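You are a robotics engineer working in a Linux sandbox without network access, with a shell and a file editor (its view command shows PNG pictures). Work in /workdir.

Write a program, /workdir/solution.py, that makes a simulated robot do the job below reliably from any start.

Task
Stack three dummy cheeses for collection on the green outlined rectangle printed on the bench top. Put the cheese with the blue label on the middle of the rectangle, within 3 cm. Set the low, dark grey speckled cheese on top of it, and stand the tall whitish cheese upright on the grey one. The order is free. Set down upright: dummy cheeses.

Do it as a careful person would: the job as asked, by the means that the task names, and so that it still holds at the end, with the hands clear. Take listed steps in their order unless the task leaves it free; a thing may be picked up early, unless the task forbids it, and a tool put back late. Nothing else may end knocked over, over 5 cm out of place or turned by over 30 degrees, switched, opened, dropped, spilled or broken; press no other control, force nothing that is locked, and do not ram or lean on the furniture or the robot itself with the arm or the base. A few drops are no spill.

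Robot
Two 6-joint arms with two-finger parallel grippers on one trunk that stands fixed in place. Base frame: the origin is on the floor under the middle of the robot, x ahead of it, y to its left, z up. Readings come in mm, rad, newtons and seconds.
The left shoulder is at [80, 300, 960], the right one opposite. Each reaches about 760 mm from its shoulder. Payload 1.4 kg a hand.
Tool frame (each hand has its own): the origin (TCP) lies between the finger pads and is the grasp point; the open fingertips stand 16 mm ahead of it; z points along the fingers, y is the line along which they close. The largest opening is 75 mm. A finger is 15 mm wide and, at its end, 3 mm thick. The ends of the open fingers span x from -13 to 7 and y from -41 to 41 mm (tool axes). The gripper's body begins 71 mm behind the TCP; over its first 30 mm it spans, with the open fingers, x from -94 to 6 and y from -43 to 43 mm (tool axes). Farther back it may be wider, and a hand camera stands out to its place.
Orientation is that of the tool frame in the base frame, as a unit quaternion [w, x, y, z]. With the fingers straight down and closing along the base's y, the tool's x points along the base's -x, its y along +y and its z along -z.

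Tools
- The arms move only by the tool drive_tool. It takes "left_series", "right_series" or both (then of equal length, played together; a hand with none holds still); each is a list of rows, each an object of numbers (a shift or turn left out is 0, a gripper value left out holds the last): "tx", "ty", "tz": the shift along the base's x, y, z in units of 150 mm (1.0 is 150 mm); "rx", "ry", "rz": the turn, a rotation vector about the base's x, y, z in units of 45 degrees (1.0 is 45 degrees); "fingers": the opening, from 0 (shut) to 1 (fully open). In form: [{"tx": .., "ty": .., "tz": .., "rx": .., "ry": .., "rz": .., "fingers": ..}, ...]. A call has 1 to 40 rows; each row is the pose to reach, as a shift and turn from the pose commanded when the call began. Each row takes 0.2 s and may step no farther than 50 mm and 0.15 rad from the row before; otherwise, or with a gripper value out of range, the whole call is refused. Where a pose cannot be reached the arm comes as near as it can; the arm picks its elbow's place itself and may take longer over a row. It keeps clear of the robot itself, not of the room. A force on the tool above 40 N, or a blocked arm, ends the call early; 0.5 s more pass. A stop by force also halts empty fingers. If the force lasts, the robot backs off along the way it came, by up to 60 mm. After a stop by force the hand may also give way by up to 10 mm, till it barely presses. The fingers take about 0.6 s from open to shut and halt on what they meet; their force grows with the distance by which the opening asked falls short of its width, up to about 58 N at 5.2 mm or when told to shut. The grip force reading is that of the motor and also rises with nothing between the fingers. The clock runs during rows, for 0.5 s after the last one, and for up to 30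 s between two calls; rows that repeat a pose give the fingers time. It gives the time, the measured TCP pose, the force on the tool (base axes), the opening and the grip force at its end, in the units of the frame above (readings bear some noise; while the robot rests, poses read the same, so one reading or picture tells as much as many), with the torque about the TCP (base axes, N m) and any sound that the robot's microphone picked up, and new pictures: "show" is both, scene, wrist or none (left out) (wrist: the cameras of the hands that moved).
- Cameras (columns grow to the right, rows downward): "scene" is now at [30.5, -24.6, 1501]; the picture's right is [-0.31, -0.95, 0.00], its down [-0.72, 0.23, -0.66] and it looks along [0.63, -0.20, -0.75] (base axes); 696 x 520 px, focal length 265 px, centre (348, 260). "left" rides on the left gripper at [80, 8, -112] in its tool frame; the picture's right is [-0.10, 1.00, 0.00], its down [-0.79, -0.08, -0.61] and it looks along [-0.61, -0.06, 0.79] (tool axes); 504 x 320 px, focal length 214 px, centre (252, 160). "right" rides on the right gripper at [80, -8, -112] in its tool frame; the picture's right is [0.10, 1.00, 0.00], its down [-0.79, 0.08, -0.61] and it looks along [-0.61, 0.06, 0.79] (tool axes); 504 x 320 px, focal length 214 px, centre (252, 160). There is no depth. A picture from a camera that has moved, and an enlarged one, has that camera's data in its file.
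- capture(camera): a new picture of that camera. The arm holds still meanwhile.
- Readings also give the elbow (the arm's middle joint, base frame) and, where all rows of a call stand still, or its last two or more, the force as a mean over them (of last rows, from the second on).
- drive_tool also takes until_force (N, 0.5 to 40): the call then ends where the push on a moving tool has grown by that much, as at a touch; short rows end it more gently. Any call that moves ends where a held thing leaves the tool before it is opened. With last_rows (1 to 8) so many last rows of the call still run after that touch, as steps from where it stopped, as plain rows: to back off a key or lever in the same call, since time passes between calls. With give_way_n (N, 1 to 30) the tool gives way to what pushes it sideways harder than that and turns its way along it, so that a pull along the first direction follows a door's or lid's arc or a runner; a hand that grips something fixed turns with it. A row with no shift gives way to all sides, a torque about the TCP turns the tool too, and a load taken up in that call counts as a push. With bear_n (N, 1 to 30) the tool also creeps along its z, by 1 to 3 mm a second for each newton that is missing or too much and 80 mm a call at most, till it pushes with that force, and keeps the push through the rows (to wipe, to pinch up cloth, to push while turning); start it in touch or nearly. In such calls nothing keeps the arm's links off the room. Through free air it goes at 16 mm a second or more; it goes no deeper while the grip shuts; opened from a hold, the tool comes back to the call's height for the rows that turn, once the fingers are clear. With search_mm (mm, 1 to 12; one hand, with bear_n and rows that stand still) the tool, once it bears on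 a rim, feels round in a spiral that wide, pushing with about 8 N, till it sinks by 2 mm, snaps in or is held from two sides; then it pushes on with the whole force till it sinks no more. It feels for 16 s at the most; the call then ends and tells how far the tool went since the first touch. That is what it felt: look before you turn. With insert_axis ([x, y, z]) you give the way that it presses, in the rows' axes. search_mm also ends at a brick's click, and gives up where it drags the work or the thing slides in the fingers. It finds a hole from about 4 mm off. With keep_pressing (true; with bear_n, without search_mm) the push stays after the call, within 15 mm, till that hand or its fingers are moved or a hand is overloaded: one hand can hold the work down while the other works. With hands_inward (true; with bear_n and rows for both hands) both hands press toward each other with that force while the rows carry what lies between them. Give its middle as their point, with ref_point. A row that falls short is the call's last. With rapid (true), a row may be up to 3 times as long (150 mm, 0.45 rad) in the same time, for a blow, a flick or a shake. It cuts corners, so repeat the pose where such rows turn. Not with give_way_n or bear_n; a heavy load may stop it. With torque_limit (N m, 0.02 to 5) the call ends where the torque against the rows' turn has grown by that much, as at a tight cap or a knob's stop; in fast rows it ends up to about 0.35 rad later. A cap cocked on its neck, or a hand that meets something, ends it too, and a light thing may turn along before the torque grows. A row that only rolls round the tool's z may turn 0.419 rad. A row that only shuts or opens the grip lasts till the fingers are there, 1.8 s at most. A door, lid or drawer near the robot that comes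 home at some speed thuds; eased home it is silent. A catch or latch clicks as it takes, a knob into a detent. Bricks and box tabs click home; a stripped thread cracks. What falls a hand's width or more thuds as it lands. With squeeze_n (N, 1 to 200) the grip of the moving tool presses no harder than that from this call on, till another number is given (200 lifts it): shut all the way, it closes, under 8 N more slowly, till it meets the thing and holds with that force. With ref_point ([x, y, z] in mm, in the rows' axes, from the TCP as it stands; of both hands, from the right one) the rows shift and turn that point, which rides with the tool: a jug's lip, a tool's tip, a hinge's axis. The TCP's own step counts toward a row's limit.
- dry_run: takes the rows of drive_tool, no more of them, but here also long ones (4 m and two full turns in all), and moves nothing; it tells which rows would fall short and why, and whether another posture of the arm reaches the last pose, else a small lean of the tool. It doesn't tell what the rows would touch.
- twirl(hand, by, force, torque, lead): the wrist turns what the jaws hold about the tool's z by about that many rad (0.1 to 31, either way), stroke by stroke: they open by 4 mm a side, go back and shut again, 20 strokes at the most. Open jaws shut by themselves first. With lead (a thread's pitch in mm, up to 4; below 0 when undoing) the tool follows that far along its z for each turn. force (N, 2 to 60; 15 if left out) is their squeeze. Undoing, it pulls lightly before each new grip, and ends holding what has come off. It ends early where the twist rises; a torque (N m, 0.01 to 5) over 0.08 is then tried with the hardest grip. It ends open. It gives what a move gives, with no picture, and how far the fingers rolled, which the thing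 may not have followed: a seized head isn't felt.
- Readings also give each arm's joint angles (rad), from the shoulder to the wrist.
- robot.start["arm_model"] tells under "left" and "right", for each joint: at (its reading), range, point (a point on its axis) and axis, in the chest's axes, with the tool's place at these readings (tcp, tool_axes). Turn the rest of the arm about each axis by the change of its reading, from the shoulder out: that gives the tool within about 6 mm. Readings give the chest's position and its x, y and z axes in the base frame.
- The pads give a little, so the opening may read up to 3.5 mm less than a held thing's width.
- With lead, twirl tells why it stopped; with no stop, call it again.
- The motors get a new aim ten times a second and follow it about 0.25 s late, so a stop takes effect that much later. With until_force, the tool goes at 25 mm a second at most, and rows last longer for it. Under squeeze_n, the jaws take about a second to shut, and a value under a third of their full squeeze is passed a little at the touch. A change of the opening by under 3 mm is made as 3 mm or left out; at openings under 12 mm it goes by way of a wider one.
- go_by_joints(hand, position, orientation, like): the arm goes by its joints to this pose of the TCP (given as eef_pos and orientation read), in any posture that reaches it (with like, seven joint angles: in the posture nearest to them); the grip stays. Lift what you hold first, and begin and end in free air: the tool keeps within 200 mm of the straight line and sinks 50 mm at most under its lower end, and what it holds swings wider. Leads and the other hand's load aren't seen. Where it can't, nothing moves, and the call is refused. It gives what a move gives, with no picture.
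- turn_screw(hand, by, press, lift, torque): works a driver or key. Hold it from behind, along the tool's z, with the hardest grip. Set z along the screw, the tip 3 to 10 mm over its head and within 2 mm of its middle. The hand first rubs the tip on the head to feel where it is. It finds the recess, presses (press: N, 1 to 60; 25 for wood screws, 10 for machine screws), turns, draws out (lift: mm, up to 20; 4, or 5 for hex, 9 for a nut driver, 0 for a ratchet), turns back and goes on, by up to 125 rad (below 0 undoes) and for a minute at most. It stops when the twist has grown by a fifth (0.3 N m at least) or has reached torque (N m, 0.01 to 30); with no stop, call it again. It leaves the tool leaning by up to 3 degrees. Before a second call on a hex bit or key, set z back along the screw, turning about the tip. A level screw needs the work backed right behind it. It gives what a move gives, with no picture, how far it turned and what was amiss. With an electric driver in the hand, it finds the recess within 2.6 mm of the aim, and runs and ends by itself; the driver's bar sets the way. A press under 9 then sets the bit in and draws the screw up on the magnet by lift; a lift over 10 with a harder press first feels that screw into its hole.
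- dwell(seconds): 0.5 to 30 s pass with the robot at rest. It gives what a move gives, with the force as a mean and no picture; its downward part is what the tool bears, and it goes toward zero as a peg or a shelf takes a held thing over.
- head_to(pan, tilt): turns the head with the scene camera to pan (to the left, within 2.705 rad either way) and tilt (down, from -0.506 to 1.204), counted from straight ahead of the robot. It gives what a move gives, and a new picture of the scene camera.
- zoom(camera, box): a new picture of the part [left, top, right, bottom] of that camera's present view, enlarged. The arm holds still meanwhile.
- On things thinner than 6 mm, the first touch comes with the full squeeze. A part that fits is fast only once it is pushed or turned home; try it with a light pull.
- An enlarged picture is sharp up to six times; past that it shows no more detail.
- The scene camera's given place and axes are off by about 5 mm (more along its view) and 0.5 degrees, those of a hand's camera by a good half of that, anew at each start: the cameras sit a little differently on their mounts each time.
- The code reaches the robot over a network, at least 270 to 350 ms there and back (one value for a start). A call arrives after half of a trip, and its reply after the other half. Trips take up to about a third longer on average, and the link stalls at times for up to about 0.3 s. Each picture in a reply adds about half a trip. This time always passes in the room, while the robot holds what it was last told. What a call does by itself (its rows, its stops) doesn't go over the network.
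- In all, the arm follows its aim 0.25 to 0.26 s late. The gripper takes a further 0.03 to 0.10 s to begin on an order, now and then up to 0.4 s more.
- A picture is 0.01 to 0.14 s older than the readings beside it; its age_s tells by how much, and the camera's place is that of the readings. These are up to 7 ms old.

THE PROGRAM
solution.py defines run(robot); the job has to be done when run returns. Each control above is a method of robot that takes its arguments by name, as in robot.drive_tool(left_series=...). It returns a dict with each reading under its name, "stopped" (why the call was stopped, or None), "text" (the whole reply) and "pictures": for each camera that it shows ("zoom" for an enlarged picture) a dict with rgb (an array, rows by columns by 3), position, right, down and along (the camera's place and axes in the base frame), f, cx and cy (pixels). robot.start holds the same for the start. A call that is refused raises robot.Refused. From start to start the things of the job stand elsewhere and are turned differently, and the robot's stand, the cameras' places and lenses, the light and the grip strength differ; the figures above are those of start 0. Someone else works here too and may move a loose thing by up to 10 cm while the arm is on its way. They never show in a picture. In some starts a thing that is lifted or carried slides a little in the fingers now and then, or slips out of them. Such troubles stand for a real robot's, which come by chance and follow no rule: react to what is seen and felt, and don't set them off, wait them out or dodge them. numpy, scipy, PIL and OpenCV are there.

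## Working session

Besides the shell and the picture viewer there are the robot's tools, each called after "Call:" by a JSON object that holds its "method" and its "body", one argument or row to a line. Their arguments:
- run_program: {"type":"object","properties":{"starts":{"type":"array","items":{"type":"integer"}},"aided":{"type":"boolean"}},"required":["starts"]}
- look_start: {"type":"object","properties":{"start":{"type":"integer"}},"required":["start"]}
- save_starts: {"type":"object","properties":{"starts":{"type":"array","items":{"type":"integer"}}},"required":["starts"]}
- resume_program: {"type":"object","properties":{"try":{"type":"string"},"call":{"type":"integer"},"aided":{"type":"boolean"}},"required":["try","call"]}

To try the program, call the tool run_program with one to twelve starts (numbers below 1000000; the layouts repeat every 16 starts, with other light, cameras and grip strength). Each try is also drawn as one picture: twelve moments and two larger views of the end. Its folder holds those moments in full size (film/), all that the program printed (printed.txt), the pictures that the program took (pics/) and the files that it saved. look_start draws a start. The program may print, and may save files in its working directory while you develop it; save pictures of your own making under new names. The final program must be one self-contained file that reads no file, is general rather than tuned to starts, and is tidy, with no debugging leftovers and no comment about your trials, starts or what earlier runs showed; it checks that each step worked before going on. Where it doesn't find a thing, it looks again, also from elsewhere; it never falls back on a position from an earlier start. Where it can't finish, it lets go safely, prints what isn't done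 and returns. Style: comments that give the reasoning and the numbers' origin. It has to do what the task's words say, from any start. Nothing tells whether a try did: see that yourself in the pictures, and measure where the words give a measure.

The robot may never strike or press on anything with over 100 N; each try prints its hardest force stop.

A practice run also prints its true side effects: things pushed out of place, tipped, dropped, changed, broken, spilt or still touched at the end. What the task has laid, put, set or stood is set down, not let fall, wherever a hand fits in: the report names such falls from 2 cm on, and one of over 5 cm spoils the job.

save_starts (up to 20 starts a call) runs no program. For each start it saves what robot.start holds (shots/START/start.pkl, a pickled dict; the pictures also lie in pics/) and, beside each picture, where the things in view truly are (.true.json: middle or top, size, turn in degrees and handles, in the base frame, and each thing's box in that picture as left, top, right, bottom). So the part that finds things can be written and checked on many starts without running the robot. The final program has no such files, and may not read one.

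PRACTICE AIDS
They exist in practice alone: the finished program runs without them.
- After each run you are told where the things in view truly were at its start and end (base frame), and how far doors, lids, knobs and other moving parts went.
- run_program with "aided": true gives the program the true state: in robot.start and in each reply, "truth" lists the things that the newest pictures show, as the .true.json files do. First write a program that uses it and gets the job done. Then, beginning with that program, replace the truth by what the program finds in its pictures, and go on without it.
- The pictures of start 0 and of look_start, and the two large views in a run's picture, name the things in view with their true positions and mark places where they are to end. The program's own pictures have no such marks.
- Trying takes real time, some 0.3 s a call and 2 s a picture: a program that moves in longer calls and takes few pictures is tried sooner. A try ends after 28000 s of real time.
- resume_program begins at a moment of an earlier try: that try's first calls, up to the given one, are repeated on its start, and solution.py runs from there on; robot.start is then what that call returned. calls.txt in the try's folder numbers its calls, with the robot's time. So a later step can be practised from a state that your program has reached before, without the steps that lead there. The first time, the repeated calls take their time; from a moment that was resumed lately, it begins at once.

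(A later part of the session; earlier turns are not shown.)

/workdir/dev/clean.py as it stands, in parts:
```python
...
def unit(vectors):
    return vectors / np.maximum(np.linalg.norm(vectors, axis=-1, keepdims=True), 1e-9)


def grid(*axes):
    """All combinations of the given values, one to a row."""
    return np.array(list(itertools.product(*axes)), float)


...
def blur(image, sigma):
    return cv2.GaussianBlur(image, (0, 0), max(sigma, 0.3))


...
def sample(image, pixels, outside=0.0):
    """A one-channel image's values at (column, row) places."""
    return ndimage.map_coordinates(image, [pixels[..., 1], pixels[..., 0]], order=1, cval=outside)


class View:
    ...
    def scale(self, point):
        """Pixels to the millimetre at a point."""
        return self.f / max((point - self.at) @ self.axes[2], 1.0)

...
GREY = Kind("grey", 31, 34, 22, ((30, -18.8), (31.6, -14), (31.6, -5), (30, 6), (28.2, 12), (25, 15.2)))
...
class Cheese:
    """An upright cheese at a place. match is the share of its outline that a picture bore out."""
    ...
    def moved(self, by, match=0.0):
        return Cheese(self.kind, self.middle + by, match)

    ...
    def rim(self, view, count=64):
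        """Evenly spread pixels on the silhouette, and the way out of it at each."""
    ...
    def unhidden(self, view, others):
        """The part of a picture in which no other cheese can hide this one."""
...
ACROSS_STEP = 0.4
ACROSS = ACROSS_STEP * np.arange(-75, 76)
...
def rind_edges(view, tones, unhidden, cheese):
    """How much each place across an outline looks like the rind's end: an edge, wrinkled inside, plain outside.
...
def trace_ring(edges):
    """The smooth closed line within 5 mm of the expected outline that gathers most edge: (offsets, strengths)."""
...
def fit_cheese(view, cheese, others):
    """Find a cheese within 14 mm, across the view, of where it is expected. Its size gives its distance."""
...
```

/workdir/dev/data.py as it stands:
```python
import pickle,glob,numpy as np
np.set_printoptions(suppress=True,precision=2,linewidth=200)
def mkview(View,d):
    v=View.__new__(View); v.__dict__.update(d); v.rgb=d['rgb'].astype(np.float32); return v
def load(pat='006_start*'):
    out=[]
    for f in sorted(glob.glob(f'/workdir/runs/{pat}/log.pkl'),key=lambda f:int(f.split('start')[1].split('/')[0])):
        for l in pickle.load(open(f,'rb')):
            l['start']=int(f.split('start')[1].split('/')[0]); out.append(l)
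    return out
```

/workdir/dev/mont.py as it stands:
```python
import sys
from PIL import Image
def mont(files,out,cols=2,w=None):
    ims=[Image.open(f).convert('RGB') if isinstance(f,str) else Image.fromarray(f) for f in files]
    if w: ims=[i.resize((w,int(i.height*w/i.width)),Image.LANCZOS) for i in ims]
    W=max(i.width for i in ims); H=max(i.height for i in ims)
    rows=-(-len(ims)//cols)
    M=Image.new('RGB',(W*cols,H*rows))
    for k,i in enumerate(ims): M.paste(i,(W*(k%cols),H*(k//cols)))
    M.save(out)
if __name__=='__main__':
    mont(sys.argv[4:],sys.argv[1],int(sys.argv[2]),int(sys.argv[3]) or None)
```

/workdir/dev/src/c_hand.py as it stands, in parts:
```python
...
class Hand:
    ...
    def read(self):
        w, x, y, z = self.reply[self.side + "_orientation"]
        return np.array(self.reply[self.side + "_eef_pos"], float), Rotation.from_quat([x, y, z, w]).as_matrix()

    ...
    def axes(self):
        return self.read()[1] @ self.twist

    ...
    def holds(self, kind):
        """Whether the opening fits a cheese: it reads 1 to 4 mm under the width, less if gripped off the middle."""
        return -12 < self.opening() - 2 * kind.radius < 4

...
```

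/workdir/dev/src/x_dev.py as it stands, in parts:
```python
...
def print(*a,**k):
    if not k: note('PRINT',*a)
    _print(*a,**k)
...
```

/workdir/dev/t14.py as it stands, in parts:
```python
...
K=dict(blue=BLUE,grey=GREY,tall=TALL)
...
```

```bash
cd /workdir/dev; cat t14.py; python3 - <<'E'
import pickle,numpy as np
np.set_printoptions(suppress=True,precision=1)
L=pickle.load(open('../runs/009_start39/log.pkl','rb'))
for l in L:
    if 55<=l['n']<=95: print(l['n'],l['tag'],l['true']['blue'],l['true']['grey'],l['tilt'])
E
sed -n 60,76p ../runs/009_start39/calls.txt | cut -c1-200
```

```text
exec(open('clean.py').read())
from data import *
from mont import mont
import sys
K=dict(blue=BLUE,grey=GREY,tall=TALL)
def crop(v,cs,r=55,size=300):
    im=v.rgb.astype(np.uint8).copy()
    for c,col in zip(cs,[(255,0,0),(0,255,255),(255,255,0)]):
        for u in c.rim(v)[0]: cv2.circle(im,tuple(np.rint(u).astype(int).tolist()),1,col,-1)
    r=int(r*v.scale(cs[0].middle)); return cv2.resize(cv2.getRectSubPix(im,(2*r,2*r),tuple(np.clip(v.pixel(cs[0].middle),1,np.array(im.shape[1::-1])-2))),(size,size))[::-1,::-1].copy()
if __name__=='__main__':
    R=[]
    for l in load(sys.argv[1]):
        if l['tag']!='sight': continue
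        v=mkview(View,l['view']); G=[Cheese(K[k],m) for k,m in l['guess']]; O=[Cheese(K[k],m) for k,m in l['others']]
        for g in G:
            c=fit_cheese(v,g,[o for o in G+O if o is not g]); d=np.linalg.norm(c.middle-g.middle)
            R.append((c.match-(0.04*max(d-5,0) if not O else 0),l['start'],l['n'],g.kind.name,round(c.match,2),(c.middle-g.middle).round(1).tolist(),crop(v,[c,g])))
    R.sort(key=lambda r:r[0])
    for r in R[:12]: print(*r[1:-1])
    mont([r[-1] for r in R[:12]],'../pics/a.png',6)
56 head [ 628.9 -110.3  938.7] [581.  -43.2 937.7] {'blue': 0, 'grey': 0, 'tall': 0}
57 head [ 628.9 -110.3  938.7] [581.  -43.2 937.7] {'blue': 0, 'grey': 0, 'tall': 0}
58 head [ 628.9 -110.3  938.7] [581.  -43.2 937.7] {'blue': 0, 'grey': 0, 'tall': 0}
59 head [ 628.9 -110.3  938.7] [581.  -43.2 937.7] {'blue': 0, 'grey': 0, 'tall': 0}
61 sight [ 628.9 -110.3  938.7] [581.  -43.2 937.7] {'blue': 0, 'grey': 0, 'tall': 0}
64 sight [ 628.9 -110.3  938.7] [581.  -43.2 937.7] {'blue': 0, 'grey': 0, 'tall': 0}
72 sight [ 628.9 -110.3  938.7] [583.  -41.2 988.7] {'blue': 0, 'grey': 1, 'tall': 0}
74 sight [ 645.9 -135.3  938.7] [ 642.9 -104.3  986.7] {'blue': 0, 'grey': 3, 'tall': 0}
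76 sight [ 645.9 -135.3  938.7] [ 642.9 -104.3  985.7] {'blue': 0, 'grey': 3, 'tall': 0}
78 sight [ 645.9 -135.3  938.7] [596.  -50.2 988.7] {'blue': 0, 'grey': 1, 'tall': 0}
83 sight [ 645.9 -135.3  938.7] [593.  -49.2 949.7] {'blue': 0, 'grey': 1, 'tall': 0}
91 head [ 645.9 -135.3  938.7] [595.  -47.2 937.7] {'blue': 0, 'grey': 0, 'tall': 0}
92 head [ 645.9 -135.3  938.7] [595.  -47.2 937.7] {'blue': 0, 'grey': 0, 'tall': 0}
93 head [ 645.9 -135.3  938.7] [595.  -47.2 937.7] {'blue': 0, 'grey': 0, 'tall': 0}
94 head [ 645.9 -135.3  938.7] [595.  -47.2 937.7] {'blue': 0, 'grey': 0, 'tall': 0}
60 104.7 s drive_tool
61 105.0 s zoom
62 107.0 s drive_tool
63 108.8 s drive_tool
64 109.1 s zoom
65 111.0 s drive_tool
66 112.6 s drive_tool
67 114.0 s drive_tool
68 116.2 s drive_tool
69 117.8 s drive_tool
70 119.2 s drive_tool
71 121.0 s drive_tool
72 121.3 s zoom
73 123.8 s drive_tool
74 124.1 s zoom
75 126.0 s drive_tool
76 126.4 s zoom
```

```bash
cd /workdir/dev; cat data.py; cat > t16.py <<'E'
exec(open('t14.py').read().split("if __name__")[0])
ims=[]
for l in pickle.load(open(f'../runs/{sys.argv[1]}/log.pkl','rb')):
    if l['tag']!='sight' or str(l['n']) not in sys.argv[2:]: continue
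    v=mkview(View,l['view']); G=[Cheese(K[k],m) for k,m in l['guess']]; O=[Cheese(K[k],m) for k,m in l['others']]
    starts = grid((-9, 0, 9), (-9, 0, 9)) @ v.axes[:2]; found=[]
    for c in G:
        rest=found+G[len(found)+1:]+O
        found.append(max((fit_cheese(v,c.moved(s),rest) for s in starts),key=lambda s:s.match))
    im=v.rgb.astype(np.uint8).copy()
    for c,col in zip(found,[(255,0,0),(0,255,255)]):
        for u in c.rim(v)[0]: cv2.circle(im,tuple(np.rint(u).astype(int).tolist()),1,col,-1)
    ims.append(im[::-1,::-1].copy())
mont(ims,'../pics/a.png',3)
E
python3 t16.py 009_start39 61 64 72 74 78 83
```

```text
import pickle,glob,numpy as np
np.set_printoptions(suppress=True,precision=2,linewidth=200)
def mkview(View,d):
    v=View.__new__(View); v.__dict__.update(d); v.rgb=d['rgb'].astype(np.float32); return v
def load(pat='006_start*'):
    out=[]
    for f in sorted(glob.glob(f'/workdir/runs/{pat}/log.pkl'),key=lambda f:int(f.split('start')[1].split('/')[0])):
        for l in pickle.load(open(f,'rb')):
            l['start']=int(f.split('start')[1].split('/')[0]); out.append(l)
    return out
```

View /workdir/pics/a.png

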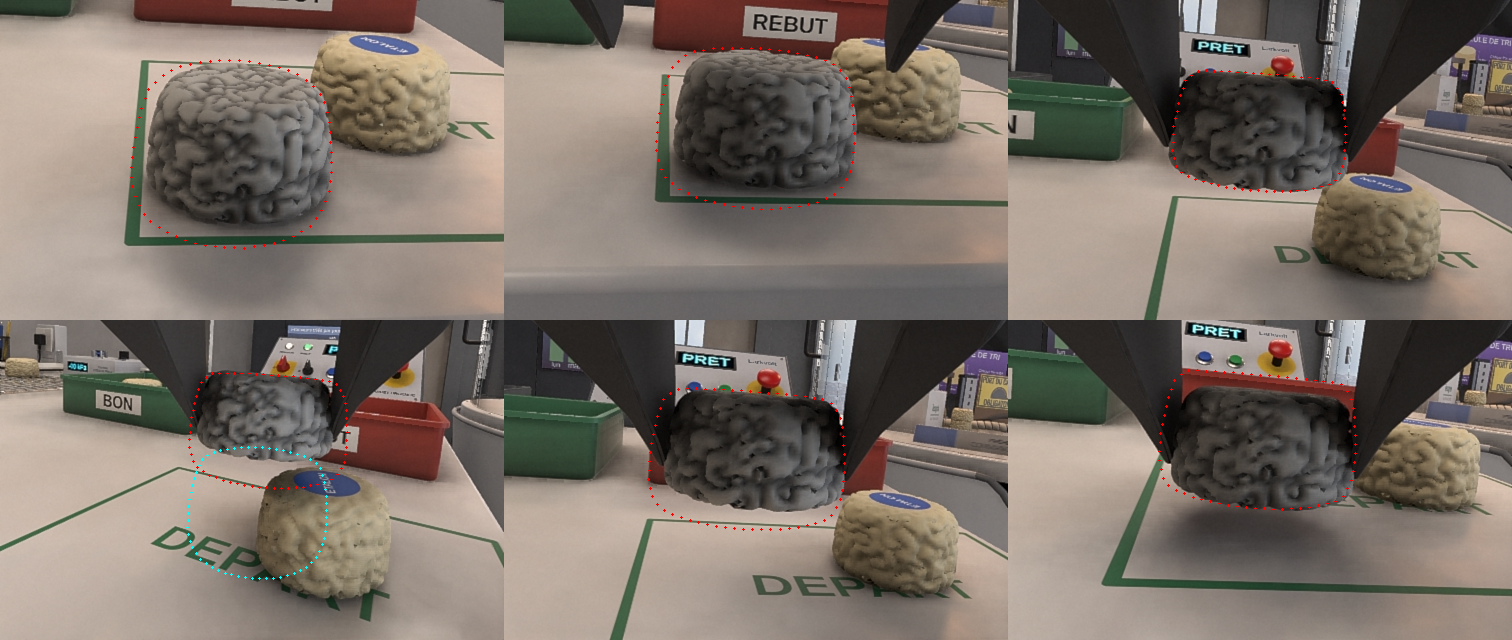

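```bash
cd /workdir/dev; cat > t17.py <<'E'
exec(open('t14.py').read().split("if __name__")[0])
ims=[]
for l in pickle.load(open(f'../runs/{sys.argv[1]}/log.pkl','rb')):
    if l['tag']!='sight' or str(l['n']) not in sys.argv[2:]: continue
    v=mkview(View,l['view']); G=[Cheese(K[k],m) for k,m in l['guess']]; O=[Cheese(K[k],m) for k,m in l['others']]
    starts = grid((-9, 0, 9), (-9, 0, 9)) @ v.axes[:2]
    c=G[0]; F=[fit_cheese(v,c.moved(s),G[1:]+O) for s in starts]
    print(l['n'],[(round(f.match,2),round(np.linalg.norm(f.middle-v.at)-np.linalg.norm(c.middle-v.at))) for f in F])
    f=max(F,key=lambda f:f.match)
    T=fit_cheese(v,Cheese(c.kind,l['true'][l['guess'][0][0]]),G[1:]+O); print(' from truth',T.match,np.linalg.norm(T.middle-v.at)-np.linalg.norm(c.middle-v.at))
    light=np.log(v.rgb+15); tones=blur(3*light-2*light.mean(-1,keepdims=True),max(.8,.35*v.scale(f.middle)))
    px,out,e,seen=rind_edges(v,tones,f.unhidden(v,G[1:]+O),f)
    off,st=trace_ring(e)
    im=cv2.cvtColor(cv2.resize((np.clip(e,0,1)*255).astype(np.uint8),None,fx=4,fy=6,interpolation=cv2.INTER_NEAREST),cv2.COLOR_GRAY2RGB)
    for i,o in enumerate(off): cv2.circle(im,(int((o/0.4+75.5)*4),i*6+3),1,(255,0,0),-1)
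    t=np.clip((tones-tones.min())/np.ptp(tones)*255,0,255).astype(np.uint8)
    for p,o,u,s in zip(px,out,off,st): cv2.circle(t,tuple(np.rint(p+o*u*v.scale(f.middle)).astype(int).tolist()),int(1+3*s),(255,0,0),-1)
    ims+=[cv2.resize(im,(504,320)),t[::-1,::-1].copy()]
mont(ims,'../pics/a.png',2)
E
python3 t17.py 009_start39 61 64 78
```

```text
61 [(np.float64(0.43), -19), (np.float64(0.44), -20), (np.float64(0.29), -20), (np.float64(0.43), -19), (np.float64(0.27), -1), (np.float64(0.21), -12), (np.float64(0.43), -20), (np.float64(0.27), -2), (np.float64(0.21), -11)]
 from truth 0.2853714823545306 -10.326741591609107
64 [(np.float64(0.5), -2), (np.float64(0.5), -2), (np.float64(0.49), -2), (np.float64(0.49), -2), (np.float64(0.49), -2), (np.float64(0.49), -1), (np.float64(0.48), -2), (np.float64(0.49), -2), (np.float64(0.49), -2)]
 from truth 0.49938406337084595 -0.5620222543453792
78 [(np.float64(0.4), 18), (np.float64(0.42), 3), (np.float64(0.44), 3), (np.float64(0.45), 3), (np.float64(0.45), 3), (np.float64(0.45), 3), (np.float64(0.14), 5), (np.float64(0.29), -3), (np.float64(0.44), 3)]
 from truth 0.4968194293445193 19.766177094376445
```

View /workdir/pics/a.png

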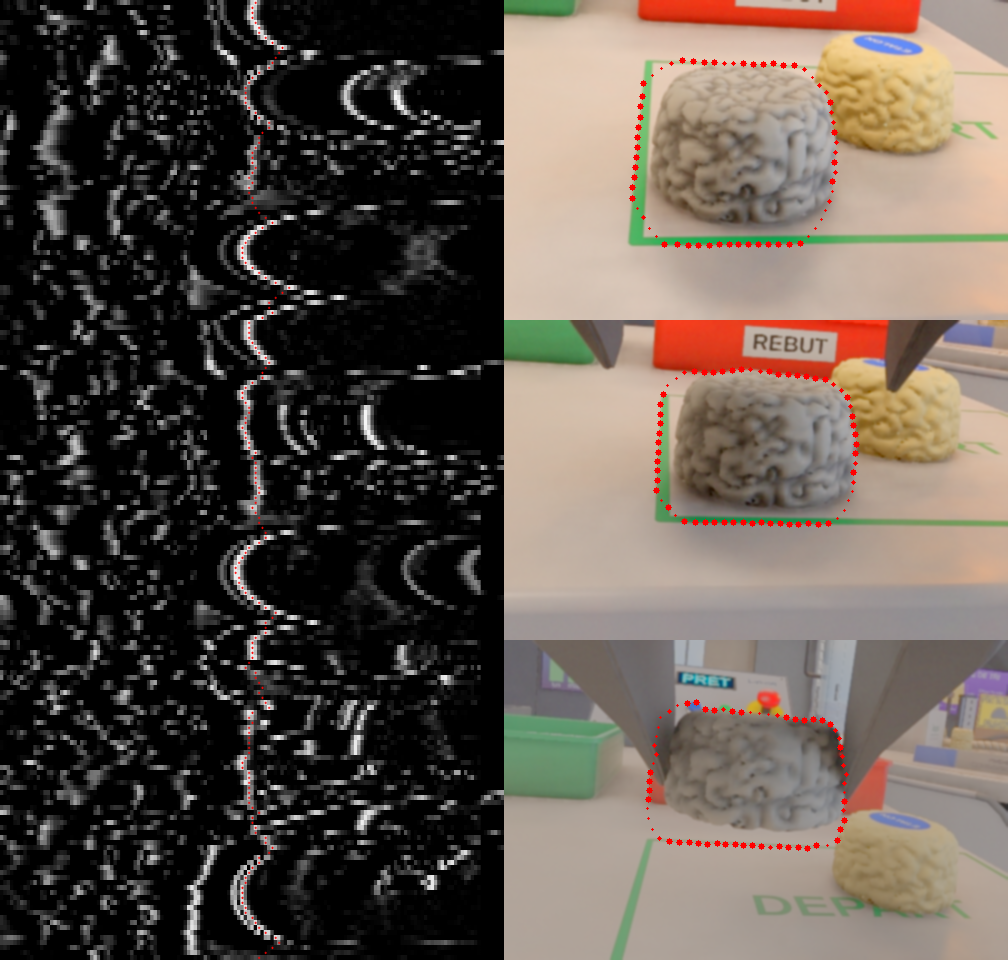

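```bash
cd /workdir; cat > solution.py <<'E'
import numpy as np
def run(robot):
    def show(r):
        t=r['truth']; t=t.get('things',[]) if isinstance(t,dict) else t
        print(r['t'],r['right_eef_pos'],[(x['name'][:4],x['centre']) for x in t if 'dummy' in x['name']])
    show(robot.capture(camera='right'))
    robot.drive_tool(right_series=[{'tz':10*i/150} for i in range(1,4)])
    show(robot.capture(camera='right'))
    robot.drive_tool(right_series=[{'tx':59.6*i/5/150,'ty':-69.7*i/5/150,'rz':32*i/5/45} for i in range(1,6)])
    show(robot.capture(camera='right'))
    robot.dwell(seconds=3)
    show(robot.capture(camera='right'))
E
```

```text
(no output)
```

Call:
{"method": "resume_program", "body": {
  "try": "009_start39",
  "call": 72,
  "aided": true
}}

```text
start 39: the program crashed; ended at 122 s after 1 calls; force stops 0; side effects: grey cheese is still touched; picture: runs/010_start39/film.png
truly, at the start (base frame, mm): blue-labelled dummy cheese middle [621.0, 34.0, 948.0], turned 35.0 degrees; green pick-up mark top [615.0, -115.0, 930.0], turned -90.0 degrees; ash grey dummy cheese middle [531.0, 32.0, 947.0], turned -171.0 degrees; tall white dummy cheese middle [594.0, 161.0, 959.0], turned 71.0 degrees; top right drawer middle [679.0, 55.0, 798.0], slid to 0.0 (shut 0.0, open 380.0); second right drawer middle [679.0, 55.0, 649.0], slid to 0.0 (shut 0.0, open 380.0)
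truly, at the end (base frame, mm): blue-labelled dummy cheese middle [619.0, -112.0, 948.0], turned 33.0 degrees; green pick-up mark top [615.0, -115.0, 930.0], turned -90.0 degrees; ash grey dummy cheese middle [572.0, -43.0, 999.0], turned -161.0 degrees; tall white dummy cheese middle [594.0, 161.0, 959.0], turned 71.0 degrees; top right drawer middle [679.0, 55.0, 798.0], slid to 0.0 (shut 0.0, open 380.0); reject tray middle [850.0, -100.0, 955.0], turned -90.0 degrees; pass tray middle [850.0, 140.0, 955.0], turned -90.0 degrees; round dummy cheese middle [860.0, 185.0, 954.0], turned -90.0 degrees; second right drawer middle [679.0, 55.0, 649.0], slid to 0.0 (shut 0.0, open 380.0)
truly, parts that move: top right drawer slides from 0 (shut) to 380 (open) mm: 0 at the start, 0 to 0 on the way, 0 at the end; second right drawer slides from 0 (shut) to 380 (open) mm: 0 at the start, 0 to 0 on the way, 0 at the end
Traceback (most recent call last):
  File "solution.py", line 6, in run
    show(robot.capture(camera='right'))
    ~~~~^^^^^^^^^^^^^^^^^^^^^^^^^^^^^^^
  File "solution.py", line 5, in show
    print(r['t'],r['right_eef_pos'],[(x['name'][:4],x['centre']) for x in t if 'dummy' in x['name']])
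          ~^^^^^
KeyError: 't'
```

```bash
cd /workdir; sed -i "s/print(r\['t'\],r\['right_eef_pos'\],/print(/" solution.py
```

```text
(no output)
```

Call:
{"method": "resume_program", "body": {
  "try": "009_start39",
  "call": 72,
  "aided": true
}}

```text
start 39: the program ran to its end; ended at 131 s after 7 calls; force stops 0; side effects: grey cheese is still touched; picture: runs/011_start39/film.png
truly, at the start (base frame, mm): blue-labelled dummy cheese middle [621.0, 34.0, 948.0], turned 35.0 degrees; green pick-up mark top [615.0, -115.0, 930.0], turned -90.0 degrees; ash grey dummy cheese middle [531.0, 32.0, 947.0], turned -171.0 degrees; tall white dummy cheese middle [594.0, 161.0, 959.0], turned 71.0 degrees; top right drawer middle [679.0, 55.0, 798.0], slid to 0.0 (shut 0.0, open 380.0); second right drawer middle [679.0, 55.0, 649.0], slid to 0.0 (shut 0.0, open 380.0)
truly, at the end (base frame, mm): blue-labelled dummy cheese middle [619.0, -112.0, 948.0], turned 33.0 degrees; green pick-up mark top [615.0, -115.0, 930.0], turned -90.0 degrees; ash grey dummy cheese middle [633.0, -106.0, 1027.0], turned -129.0 degrees; tall white dummy cheese middle [594.0, 161.0, 959.0], turned 71.0 degrees; reject tray middle [850.0, -100.0, 955.0], turned -90.0 degrees; undersized dummy cheese middle [850.0, -60.0, 947.0], turned -90.0 degrees; top right drawer middle [679.0, 55.0, 798.0], slid to 0.0 (shut 0.0, open 380.0); pass tray middle [850.0, 140.0, 955.0], turned -90.0 degrees; round dummy cheese middle [860.0, 185.0, 954.0], turned -90.0 degrees; second right drawer middle [679.0, 55.0, 649.0], slid to 0.0 (shut 0.0, open 380.0)
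truly, parts that move: top right drawer slides from 0 (shut) to 380 (open) mm: 0 at the start, 0 to 0 on the way, 0 at the end; second right drawer slides from 0 (shut) to 380 (open) mm: 0 at the start, 0 to 0 on the way, 0 at the end
[('blue', [619.0, -112.0, 948.0]), ('ash ', [572.0, -43.0, 999.0]), ('tall', [594.0, 161.0, 959.0]), ('roun', [860.0, 185.0, 954.0])]
[('blue', [619.0, -112.0, 948.0]), ('ash ', [573.0, -43.0, 1029.0]), ('tall', [594.0, 161.0, 959.0]), ('roun', [860.0, 185.0, 954.0])]
[('blue', [619.0, -112.0, 948.0]), ('ash ', [633.0, -106.0, 1027.0]), ('tall', [594.0, 161.0, 959.0]), ('roun', [860.0, 185.0, 954.0])]
[('blue', [619.0, -112.0, 948.0]), ('ash ', [633.0, -106.0, 1027.0]), ('tall', [594.0, 161.0, 959.0]), ('roun', [860.0, 185.0, 954.0])]
```

```bash
cd /workdir; cat > solution.py <<'E'
import numpy as np
def run(robot):
    def show(r):
        t=r['truth']; t=t.get('things',[]) if isinstance(t,dict) else t
        print([(x['name'][:4],x['centre'],x['yaw']) for x in t if 'dummy' in x['name']][:2])
    for i in range(8):
        robot.drive_tool(right_series=[{'tx':59.6/8/150,'ty':-69.7/8/150,'rz':32/8/45}])
        show(robot.capture(camera='right'))
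E
```

```text
(no output)
```

Call:
{"method": "resume_program", "body": {
  "try": "009_start39",
  "call": 72,
  "aided": true
}}

```text
start 39: the program ran to its end; ended at 133 s after 16 calls; force stops 0; side effects: grey cheese is still touched; picture: runs/012_start39/film.png
truly, at the start (base frame, mm): blue-labelled dummy cheese middle [621.0, 34.0, 948.0], turned 35.0 degrees; green pick-up mark top [615.0, -115.0, 930.0], turned -90.0 degrees; ash grey dummy cheese middle [531.0, 32.0, 947.0], turned -171.0 degrees; tall white dummy cheese middle [594.0, 161.0, 959.0], turned 71.0 degrees; top right drawer middle [679.0, 55.0, 798.0], slid to 0.0 (shut 0.0, open 380.0); second right drawer middle [679.0, 55.0, 649.0], slid to 0.0 (shut 0.0, open 380.0)
truly, at the end (base frame, mm): blue-labelled dummy cheese middle [621.0, -115.0, 948.0], turned 31.0 degrees; green pick-up mark top [615.0, -115.0, 930.0], turned -90.0 degrees; ash grey dummy cheese middle [629.0, -105.0, 994.0], turned -129.0 degrees; tall white dummy cheese middle [594.0, 161.0, 959.0], turned 71.0 degrees; reject tray middle [850.0, -100.0, 955.0], turned -90.0 degrees; undersized dummy cheese middle [850.0, -60.0, 947.0], turned -90.0 degrees; top right drawer middle [679.0, 55.0, 798.0], slid to 0.0 (shut 0.0, open 380.0); pass tray middle [850.0, 140.0, 955.0], turned -90.0 degrees; round dummy cheese middle [860.0, 185.0, 954.0], turned -90.0 degrees; second right drawer middle [679.0, 55.0, 649.0], slid to 0.0 (shut 0.0, open 380.0)
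truly, parts that move: top right drawer slides from 0 (shut) to 380 (open) mm: 0 at the start, 0 to 0 on the way, 0 at the end; second right drawer slides from 0 (shut) to 380 (open) mm: 0 at the start, 0 to 0 on the way, 0 at the end
[('blue', [619.0, -112.0, 948.0], 33.0), ('ash ', [581.0, -52.0, 983.0], -157.0)]
[('blue', [619.0, -112.0, 948.0], 33.0), ('ash ', [589.0, -60.0, 984.0], -153.0)]
[('blue', [619.0, -112.0, 948.0], 33.0), ('ash ', [596.0, -67.0, 983.0], -149.0)]
[('blue', [621.0, -115.0, 948.0], 31.0), ('ash ', [603.0, -74.0, 984.0], -145.0)]
[('blue', [621.0, -115.0, 948.0], 31.0), ('ash ', [610.0, -82.0, 984.0], -141.0)]
[('blue', [621.0, -115.0, 948.0], 31.0), ('ash ', [616.0, -90.0, 985.0], -137.0)]
[('blue', [621.0, -115.0, 948.0], 31.0), ('ash ', [624.0, -98.0, 997.0], -133.0)]
[('blue', [621.0, -115.0, 948.0], 31.0), ('ash ', [629.0, -105.0, 994.0], -129.0)]
```

```bash
cd /workdir; cat > solution.py <<'E'
import numpy as np
def run(robot):
    def show(r):
        t=r['truth']; t=t.get('things',[]) if isinstance(t,dict) else t
        print('  ',[(x['name'][:4],x['centre'],x['tilt']) for x in t if 'dummy' in x['name']][1])
    r=robot.dwell(seconds=.5); print(r['right_eef_pos'],r['right_joint angles'],r['right_opening'])
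    show(robot.capture(camera='right'))
    for i in range(8):
        r=robot.drive_tool(right_series=[{'tx':59.6/8/150,'ty':-69.7/8/150,'rz':32/8/45}])
        print(r['right_eef_pos'],r['right_joint angles'],r['right_opening'],r['right_wrist_torque'])
        show(robot.capture(camera='right'))
E
```

```text
(no output)
```

Call:
{"method": "resume_program", "body": {
  "try": "009_start39",
  "call": 72,
  "aided": true
}}

```text
start 39: the program ran to its end; ended at 135 s after 18 calls; force stops 0; side effects: grey cheese is still touched; picture: runs/013_start39/film.png
truly, at the start (base frame, mm): blue-labelled dummy cheese middle [621.0, 34.0, 948.0], turned 35.0 degrees; green pick-up mark top [615.0, -115.0, 930.0], turned -90.0 degrees; ash grey dummy cheese middle [531.0, 32.0, 947.0], turned -171.0 degrees; tall white dummy cheese middle [594.0, 161.0, 959.0], turned 71.0 degrees; top right drawer middle [679.0, 55.0, 798.0], slid to 0.0 (shut 0.0, open 380.0); second right drawer middle [679.0, 55.0, 649.0], slid to 0.0 (shut 0.0, open 380.0)
truly, at the end (base frame, mm): blue-labelled dummy cheese middle [619.0, -113.0, 948.0], turned 33.0 degrees; green pick-up mark top [615.0, -115.0, 930.0], turned -90.0 degrees; ash grey dummy cheese middle [631.0, -105.0, 994.0], turned -129.0 degrees; tall white dummy cheese middle [594.0, 161.0, 959.0], turned 71.0 degrees; reject tray middle [850.0, -100.0, 955.0], turned -90.0 degrees; undersized dummy cheese middle [850.0, -60.0, 947.0], turned -90.0 degrees; top right drawer middle [679.0, 55.0, 798.0], slid to 0.0 (shut 0.0, open 380.0); pass tray middle [850.0, 140.0, 955.0], turned -90.0 degrees; round dummy cheese middle [860.0, 185.0, 954.0], turned -90.0 degrees; second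 right drawer middle [679.0, 55.0, 649.0], slid to 0.0 (shut 0.0, open 380.0)
truly, parts that move: top right drawer slides from 0 (shut) to 380 (open) mm: 0 at the start, 0 to 0 on the way, 0 at the end; second right drawer slides from 0 (shut) to 380 (open) mm: 0 at the start, 0 to 0 on the way, 0 at the end
[558.8, -38.7, 1008.3] [0.597, 0.754, 0.0, 0.826, 0.897, 2.115, 0.611] 58.9
   ('ash ', [573.0, -43.0, 999.0], 1)
[566.4, -48.1, 994.5] [0.564, 0.742, 0.0, 0.892, 0.827, 2.049, 0.515] 58.9 [0.01, 0.05, -0.08]
   ('ash ', [580.0, -52.0, 983.0], 3)
[574.9, -57.2, 994.6] [0.525, 0.721, 0.0, 0.935, 0.77, 1.974, 0.433] 58.9 [-0.05, 0.02, -0.07]
   ('ash ', [589.0, -60.0, 983.0], 3)
[580.8, -65.0, 994.6] [0.494, 0.703, 0.0, 0.967, 0.726, 1.902, 0.347] 58.9 [-0.01, 0.11, -0.03]
   ('ash ', [595.0, -68.0, 983.0], 4)
[589.5, -74.7, 996.6] [0.457, 0.691, 0.0, 0.988, 0.686, 1.831, 0.272] 58.9 [-0.04, 0.07, -0.06]
   ('ash ', [603.0, -75.0, 984.0], 3)
[597.1, -82.9, 996.6] [0.422, 0.689, 0.0, 0.998, 0.656, 1.754, 0.195] 58.9 [0.06, -0.07, -0.11]
   ('ash ', [611.0, -82.0, 984.0], 3)
[602.4, -93.0, 997.9] [0.384, 0.688, 0.0, 0.998, 0.651, 1.674, 0.126] 58.9 [0.02, 0.01, -0.06]
   ('ash ', [616.0, -91.0, 986.0], 3)
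[610.4, -100.8, 1009.3] [0.351, 0.689, 0.0, 0.962, 0.658, 1.595, 0.051] 58.9 [0.03, -0.04, -0.07]
   ('ash ', [624.0, -97.0, 997.0], 2)
[617.1, -108.2, 1006.6] [0.319, 0.716, 0.0, 0.927, 0.67, 1.522, -0.014] 58.9 [0.09, -0.07, -0.01]
   ('ash ', [631.0, -105.0, 994.0], 3)
```

```bash
cd /workdir/dev; cat > t18.py <<'E'
import glob,re,numpy as np,sys
np.set_printoptions(suppress=True,precision=0,linewidth=200)
for f in sorted(glob.glob('../runs/'+sys.argv[1]+'/notes.txt')):
    prev=None; lev=[]; up=[]; emp=[]
    for l in open(f):
        m=re.match(r'\d+\s+to \[(.*?)\] off \[(.*?)\] trim \[(.*?)\] .* ([\d.]+)$',l.strip())
        if not m: continue
        to,off,trim=(np.array(m.group(i).split(),float) for i in (1,2,3)); op=float(m.group(4))
        if prev is not None:
            d=to-prev
            if op<70 and np.hypot(*d[:2])>15: lev.append(off[2]-trim[2])
            elif op<70 and d[2]>8: up.append(off[2]-trim[2])
            elif op>70 and np.hypot(*d[:2])>100: emp.append(off[2]-trim[2])
        prev=to
    print(f.split('/')[2],'level',np.array(lev[:9]),'up',np.array(up[:8]),'empty',round(min(emp)),round(max(emp)))
E
python3 t18.py '00[89]*'
```

```text
008_start1 level [-14. -14. -13.  -4. -15. -16. -17.] up [ -1.  -0. -16.  -4.  -4.  -3.  -3.  -4.] empty -7 3
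008_start14 level [ -6.  -7.  13.  -6. -15.  -3.] up [ -0.  -2. -13.  -7.  -4.  -4.] empty -9 4
008_start15 level [  0. -11.  -1.  -5. -17. -15.] up [-0. -1.  2. -5. -4. -4.] empty -8 5
008_start19 level [-12.  -7.  -4. -15. -13.] up [ -1.  -4. -14.  -5. -13.] empty -7 5
008_start2 level [-11. -11.  -1. -15. -13.] up [  0.  -3. -16.  -2.  -9.] empty -7 2
008_start25 level [ -4. -10. -10. -15. -12.] up [ -0.  -3. -14.  -5. -11.] empty -7 3
008_start27 level [-12. -12.  -5.  -2. -16. -14.] up [ -6.  -4. -14.  -4.  -3.  -4.] empty -6 3
008_start29 level [ -2. -10.  -3.  -3. -15. -13.] up [ -2.  -3. -16.  -2.  -5. -20.  -1.] empty -7 4
008_start4 level [ -1.  -0. -14. -13.  -1. -16.  -4. -14. -14.] up [-2. -1. -7. -3. -4. -3. -5. -3.] empty -7 8
008_start5 level [ -0. -10.  -7. -10. -19. -15.] up [ -3.  -3. -11.  -4.  -5. -15.  -2.] empty -6 6
008_start6 level [ -1. -10. -14. -15. -13.] up [ -2.  -3. -14.  -4.  -8.] empty -7 6
008_start8 level [ -1. -12. -12.  -3. -17. -15.] up [ -2.  -2. -15.  -8.  -2.  -2.  -4.] empty -6 4
009_start16 level [-10.  -9. -11. -14. -12.] up [  1.  -6. -14.  -5.  -5.] empty -8 3
009_start17 level [ -1.  -9. -10.  -5.  -5. -15.  -5. -16.  -5.] up [-5. -1.  1. -6. -8. -5. -7. -4.] empty -8 4
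009_start18 level [-10. -11.  -2. -14. -14.] up [ -0.  -7. -15.  -3.  -6.] empty -7 4
009_start20 level [ -2.  -2.  -0. -13. -13.  -5.  -3.] up [ -9.  -0.  -2. -14.  -5.] empty -6 5
009_start21 level [-2. -1. -6. -3.] up [ -4.  -3. -15.  -3.] empty -6 1
009_start22 level [ -2. -12. -11. -15. -13.] up [ -8.  -4. -10.  -3.  -6.] empty -8 5
009_start24 level [ -1. -15. -15.  -6. -20. -17.] up [ -5.   2.  23.  -4. -17.  -8. -11.  -4.] empty -7 3
009_start26 level [ -1.  -0. -13.   1.  21.  -8.  -9.] up [ -2.  -4.  -3. -12. -15.  -8.] empty -5 3
009_start28 level [-11. -10.  -3. -14. -12.] up [ -4.  -6. -11.  -2. -12.] empty -8 2
009_start30 level [ -4. -10.  -7. -16.  -7.] up [ -1.  -7. -14.  -2.  -8.] empty -4 2
009_start39 level [-14.  -1.  -2. -12.  -2.   0.  -4. -16. -16.] up [ 1. -0. -1.  0. -2. -1. -4. -4.] empty -6 9
009_start4 level [-12. -14. -12.  -4.  -4.] up [ -2.  -4.  -5. -13.  -4.] empty -6 8
```

```bash
cd /workdir/dev; cat > t19.py <<'E'
# edge variants on logged wrist pictures
exec(open('t14.py').read().split("if __name__")[0])
import time
from multiprocessing import Pool
old_edges=rind_edges
def make(hue_tol,win,mid,thr,tang,tsm):
    def rind_edges(view, tones, unhidden, cheese):
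        scale = view.scale(cheese.middle)
        pixels, outward = cheese.rim(view)
        lines = pixels[:, None] + scale * ACROSS[:, None] * outward[:, None]
        aside = 0.8 * scale * outward[:, None, ::-1] * [1, -1]
        three = np.array([cv2.remap(tones, (lines + side * aside).astype(np.float32), None, cv2.INTER_LINEAR,
                                     borderMode=cv2.BORDER_REPLICATE) for side in (-1, 0, 1)])
        colours=three.mean(0)
        slope = np.sqrt((np.gradient(colours, ACROSS_STEP, axis=1) ** 2).mean(-1))
        hue=colours[...,0]-colours[...,1]
        own=np.clip(2-np.abs(hue-np.median(hue[:,ACROSS<-14]))/hue_tol,0,1)
        slope=slope*np.roll(own,2,1)
        outside = np.roll(ndimage.uniform_filter1d(slope, 7, axis=1), -7, 1)
        w=np.abs(three[2]-three[0]).mean(-1)/1.6*own if tang else slope
        inside = np.roll(ndimage.uniform_filter(w, (tsm,win),mode='wrap'), mid, 1)
        peak = slope / (ndimage.maximum_filter1d(slope, 7, axis=1) + 1e-6)
        edges = peak * np.maximum(slope - outside, 0) / (slope + outside + 0.03) * np.minimum(inside / thr, 1)
        seen = view.holds(pixels, 4 * scale) & (sample(unhidden, pixels) > 0)
        return pixels, outward, edges * seen[:, None], seen
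    return rind_edges
V={'old':old_edges,'hue':make(.25,13,10,.015,0,1),'hue+near':make(.25,7,7,.015,0,3),'hue+tang':make(.25,7,6,.012,1,3),'hue+tang13':make(.25,11,8,.012,1,1)}
L=[l for l in load('009*') if l['tag']=='sight']
hard=[l for l in L if l['start']==39 and 60<l['n']<170]
L=hard+L[::5]
def one(i):
    global rind_edges
    l=L[i]; v=mkview(View,l['view']); G=[Cheese(K[k],m) for k,m in l['guess']]; O=[Cheese(K[k],m) for k,m in l['others']]
    out={}
    T=Cheese(G[0].kind,l['true'][l['guess'][0][0]])
    if np.linalg.norm(T.middle-G[0].middle)>30: return None
    s=unit(T.middle-v.at)
    for n,f in V.items():
        rind_edges=f
        F=[fit_cheese(v,T.moved(d*s+a),G[1:]+O) for d in (0,-18) for a in np.array([(0,0),(7,7),(-7,-7),(7,-7),(-7,7)])@v.axes[:2]]
        out[n]=[(q.match,(q.middle-T.middle)@s) for q in F]
    return l['start'],l['n'],G[0].kind.name,out
if __name__=='__main__':
    R=[r for r in Pool(2).map(one,range(len(L))) if r]
    for n in V:
        good=np.array([max([m for m,d in r[3][n] if abs(d)<9],default=0) for r in R]); bad=np.array([max([m for m,d in r[3][n] if abs(d)>=12],default=0) for r in R])
        print(n,'good',np.percentile(good,[0,3,10,50]),'bad',np.percentile(bad,[50,90,97,100]),'lost',[(r[0],r[1]) for r,g,b in zip(R,good,bad) if b>g]); print('   ',good[:8],bad[:8])
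E
time python3 t19.py
```

```text
old good [0.   0.18 0.35 0.5 ] bad [0.23 0.35 0.46 0.51] lost [(39, 61), (39, 64), (39, 76), (39, 83), (39, 61)]
    [0.18 0.   0.51 0.35 0.33 0.5  0.39 0.45] [0.46 0.51 0.31 0.29 0.33 0.45 0.41 0.21]
hue good [0.   0.34 0.39 0.52] bad [0.22 0.3  0.35 0.35] lost [(39, 61), (39, 61)]
    [0.   0.59 0.55 0.4  0.37 0.5  0.53 0.48] [0.26 0.   0.35 0.26 0.31 0.35 0.27 0.  ]
hue+near good [0.   0.34 0.39 0.52] bad [0.21 0.3  0.33 0.36] lost [(39, 61), (39, 61)]
    [0.   0.59 0.55 0.4  0.37 0.5  0.53 0.48] [0.26 0.   0.33 0.27 0.31 0.36 0.23 0.  ]
hue+tang good [0.   0.34 0.4  0.52] bad [0.22 0.3  0.35 0.35] lost []
    [0.   0.59 0.55 0.38 0.37 0.5  0.53 0.48] [0.   0.   0.35 0.26 0.29 0.35 0.23 0.  ]
hue+tang13 good [0.   0.33 0.4  0.52] bad [0.21 0.3  0.35 0.35] lost []
    [0.   0.58 0.55 0.4  0.37 0.5  0.53 0.48] [0.   0.   0.35 0.27 0.3  0.35 0.23 0.  ]
real	0m44.464s
user	1m18.765s
sys	0m6.576s
```

```bash
cd /workdir/dev; cat > t20.py <<'E'
exec(open('t19.py').read().rsplit("if __name__",1)[0])
r=one(0)
for n in V: print(n,np.array(r[3][n]).T)
ims=[]
l=L[0]; v=mkview(View,l['view']); T=Cheese(GREY,l['true']['grey']); O=[Cheese(K[k],m) for k,m in l['others']]
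for n in ('hue','hue+near','hue+tang'):
    rind_edges=V[n]
    f=fit_cheese(v,T,O)
    light=np.log(v.rgb+15); tones=blur(3*light-2*light.mean(-1,keepdims=True),max(.8,.35*v.scale(f.middle)))
    px,out,e,seen=rind_edges(v,tones,f.unhidden(v,O),f)
    off,st=trace_ring(e)
    im=cv2.cvtColor(cv2.resize((np.clip(e,0,1)*255).astype(np.uint8),None,fx=4,fy=6,interpolation=cv2.INTER_NEAREST),cv2.COLOR_GRAY2RGB)
    for i,o in enumerate(off): cv2.circle(im,(int((o/0.4+75.5)*4),i*6+3),1,(255,0,0),-1)
    t=np.clip((tones-tones.min())/np.ptp(tones)*255,0,255).astype(np.uint8)
    for p,o,u,s in zip(px,out,off,st): cv2.circle(t,tuple(np.rint(p+o*u*v.scale(f.middle)).astype(int).tolist()),int(1+3*s),(255,0,0),-1)
    ims+=[cv2.resize(im,(504,320)),t[::-1,::-1].copy()]
mont(ims,'../pics/a.png',2)
E
python3 t20.py
```

```text
old [[  0.29   0.21   0.42   0.43   0.18   0.46   0.46   0.43   0.44   0.3 ]
 [-10.92 -12.54 -20.72 -20.78  -7.05 -23.62 -23.79 -23.84 -23.8  -22.6 ]]
hue [[  0.48   0.49   0.46   0.48   0.48   0.47   0.5    0.51   0.49   0.26]
 [-11.2  -10.49 -11.23 -11.19 -10.82 -11.38 -11.2  -11.5  -11.68 -15.89]]
hue+near [[  0.48   0.49   0.46   0.48   0.48   0.47   0.5    0.51   0.49   0.26]
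 [-11.2  -10.49 -11.23 -11.19 -10.82 -11.38 -11.2  -11.5  -11.68 -16.14]]
hue+tang [[  0.45   0.47   0.45   0.45   0.44   0.47   0.49   0.5    0.47   0.5 ]
 [-11.38 -10.65 -11.24 -11.28 -11.57 -11.31 -11.21 -11.59 -11.83 -11.25]]
hue+tang13 [[  0.47   0.47   0.48   0.47   0.46   0.48   0.48   0.49   0.47   0.47]
 [-11.05 -10.59 -10.65 -10.87 -11.45 -11.22 -11.15 -10.84 -11.29 -11.22]]
```

View /workdir/pics/a.png

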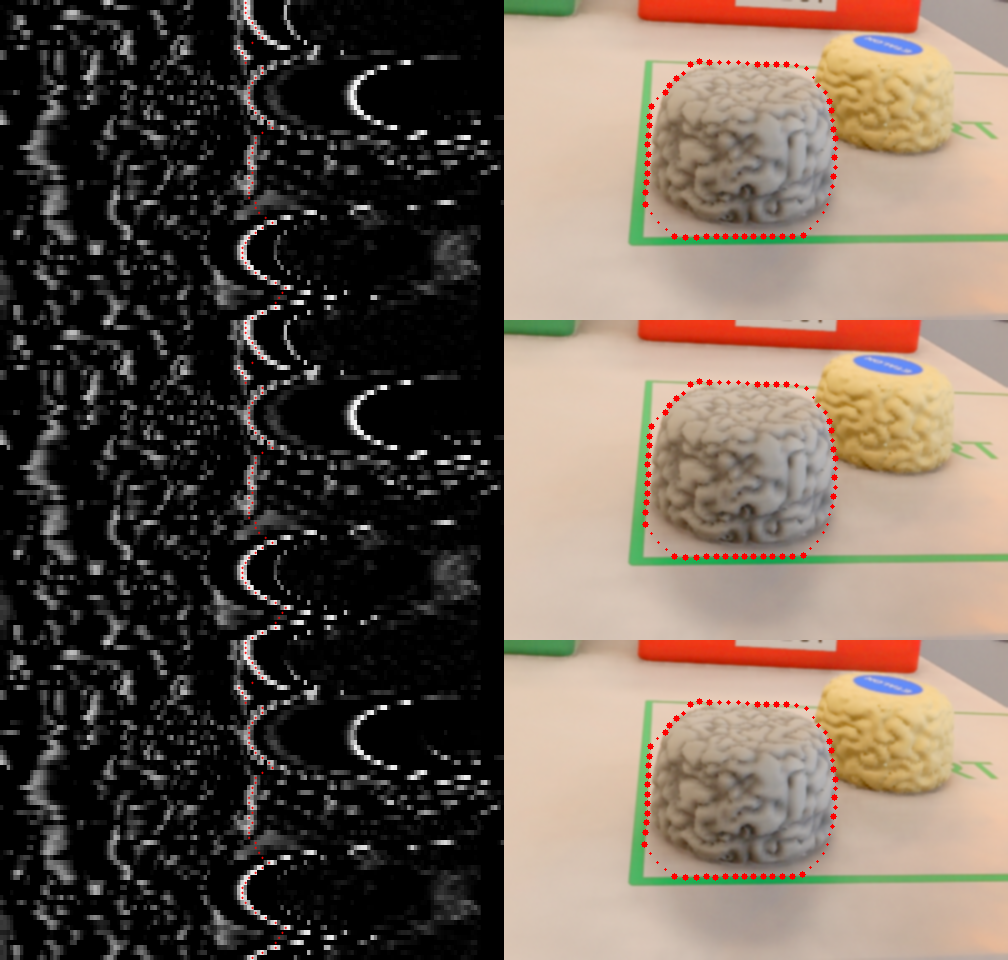

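```bash
cd /workdir/dev; python3 - <<'E'
s=open('t19.py').read()
a=s.index('def make'); b=s.index('L=[l for')
s=s[:a]+'''def make(fw,rel,win=11,mid=8,grow=5):
    def rind_edges(view, tones, unhidden, cheese):
        scale = view.scale(cheese.middle)
        pixels, outward = cheese.rim(view)
        lines = pixels[:, None] + scale * ACROSS[:, None] * outward[:, None]
        aside = 0.8 * scale * outward[:, None, ::-1] * [1, -1]
        three = np.array([cv2.remap(tones, (lines + side * aside).astype(np.float32), None, cv2.INTER_LINEAR,
                                     borderMode=cv2.BORDER_REPLICATE) for side in (-1, 0, 1)])
        colours=three.mean(0)
        slope = np.sqrt((np.gradient(colours, ACROSS_STEP, axis=1) ** 2).mean(-1))
        hue=colours[...,0]-colours[...,1]
        own=np.clip(2-np.abs(hue-np.median(hue[:,ACROSS<-14]))/.25,0,1)
        clear=ndimage.minimum_filter1d(own,grow,axis=1)
        outside = np.roll(ndimage.uniform_filter1d(slope*clear, 7, axis=1), -7, 1)
        if rel:
            w=np.abs(three[2]-three[0]).mean(-1)/1.6*clear
            inside = np.roll(ndimage.uniform_filter(w, (3,win),mode='wrap'), mid, 1)
            thr=np.maximum(rel*np.roll(ndimage.uniform_filter(w, (5,21),mode='wrap'), 24, 1),.01)
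        else:
            inside = np.roll(ndimage.uniform_filter1d(slope*clear, 13, axis=1), 10, 1); thr=.015
        peak = slope / (ndimage.maximum_filter1d(slope, 7, axis=1) + 1e-6)
        edges = peak * np.maximum(slope - outside, 0) / (slope + outside + 0.03) * np.minimum(inside / thr, 1)
        edges*=np.maximum(clear,fw*np.roll(own,2,1))
        seen = view.holds(pixels, 4 * scale) & (sample(unhidden, pixels) > 0)
        return pixels, outward, edges * seen[:, None], seen
    return rind_edges
V={'a':make(.4,0),'b':make(.4,0,grow=7),'c':make(.5,.6,7,6,7),'d':make(1,.6,7,6,7),'e':make(.5,.8,5,5,7)}
'''+s[b:]
s=s.replace('if abs(d)<9','if abs(d)<8').replace('abs(d)>=12','abs(d)>=10')
open('t19.py','w').write(s)
E
time python3 t19.py;  sed -i "s/('hue','hue+near','hue+tang')/'bce'/" t20.py; python3 t20.py
```

```text
a good [0.16 0.33 0.36 0.46] bad [0.19 0.28 0.31 0.35] lost [(39, 83)]
    [0.56 0.38 0.55 0.47 0.45 0.48 0.16 0.48] [0.   0.17 0.32 0.27 0.29 0.28 0.35 0.  ]
b good [0.   0.33 0.34 0.45] bad [0.19 0.29 0.4  0.51] lost [(39, 83), (17, 164), (20, 93)]
    [0.57 0.37 0.54 0.47 0.44 0.51 0.   0.48] [0.   0.19 0.26 0.26 0.25 0.29 0.4  0.  ]
c good [0.15 0.29 0.34 0.42] bad [0.18 0.24 0.29 0.39] lost [(39, 83), (20, 93)]
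    [0.51 0.34 0.5  0.41 0.35 0.5  0.15 0.41] [0.   0.18 0.29 0.24 0.21 0.24 0.31 0.  ]
d good [0.36 0.36 0.41 0.48] bad [0.18 0.27 0.28 0.29] lost []
    [0.51 0.56 0.55 0.41 0.43 0.49 0.47 0.42] [0.   0.26 0.21 0.26 0.25 0.24 0.18 0.  ]
e good [0.   0.23 0.29 0.36] bad [0.15 0.21 0.29 0.3 ] lost [(39, 83), (17, 337), (20, 93)]
    [0.39 0.3  0.43 0.34 0.32 0.41 0.28 0.32] [0.   0.21 0.29 0.21 0.2  0.19 0.29 0.  ]
a [[ 0.56  0.56  0.55  0.56  0.56  0.56  0.56  0.56  0.55  0.55]
 [-2.38 -2.61 -2.66 -2.45 -2.63 -2.7  -2.47 -2.55 -2.61 -2.54]]
b [[ 0.56  0.56  0.55  0.57  0.57  0.56  0.57  0.56  0.56  0.56]
 [-2.45 -2.48 -2.6  -2.48 -2.52 -2.75 -2.31 -2.6  -2.49 -2.56]]
c [[ 0.49  0.5   0.49  0.5   0.5   0.51  0.51  0.5   0.51  0.5 ]
 [-2.74 -2.72 -2.5  -2.89 -2.76 -1.8  -2.05 -3.02 -2.36 -2.39]]
d [[ 0.5   0.5   0.51  0.5   0.51  0.51  0.5   0.51  0.5   0.5 ]
 [-2.69 -2.54 -2.57 -2.86 -2.1  -1.74 -2.68 -2.41 -2.68 -2.4 ]]
e [[ 0.39  0.39  0.39  0.39  0.39  0.39  0.39  0.39  0.39  0.39]
 [-2.21 -2.16 -1.86 -1.93 -1.78 -1.93 -1.86 -2.18 -2.16 -1.95]]
real	0m43.490s
user	1m19.074s
sys	0m5.897s
```

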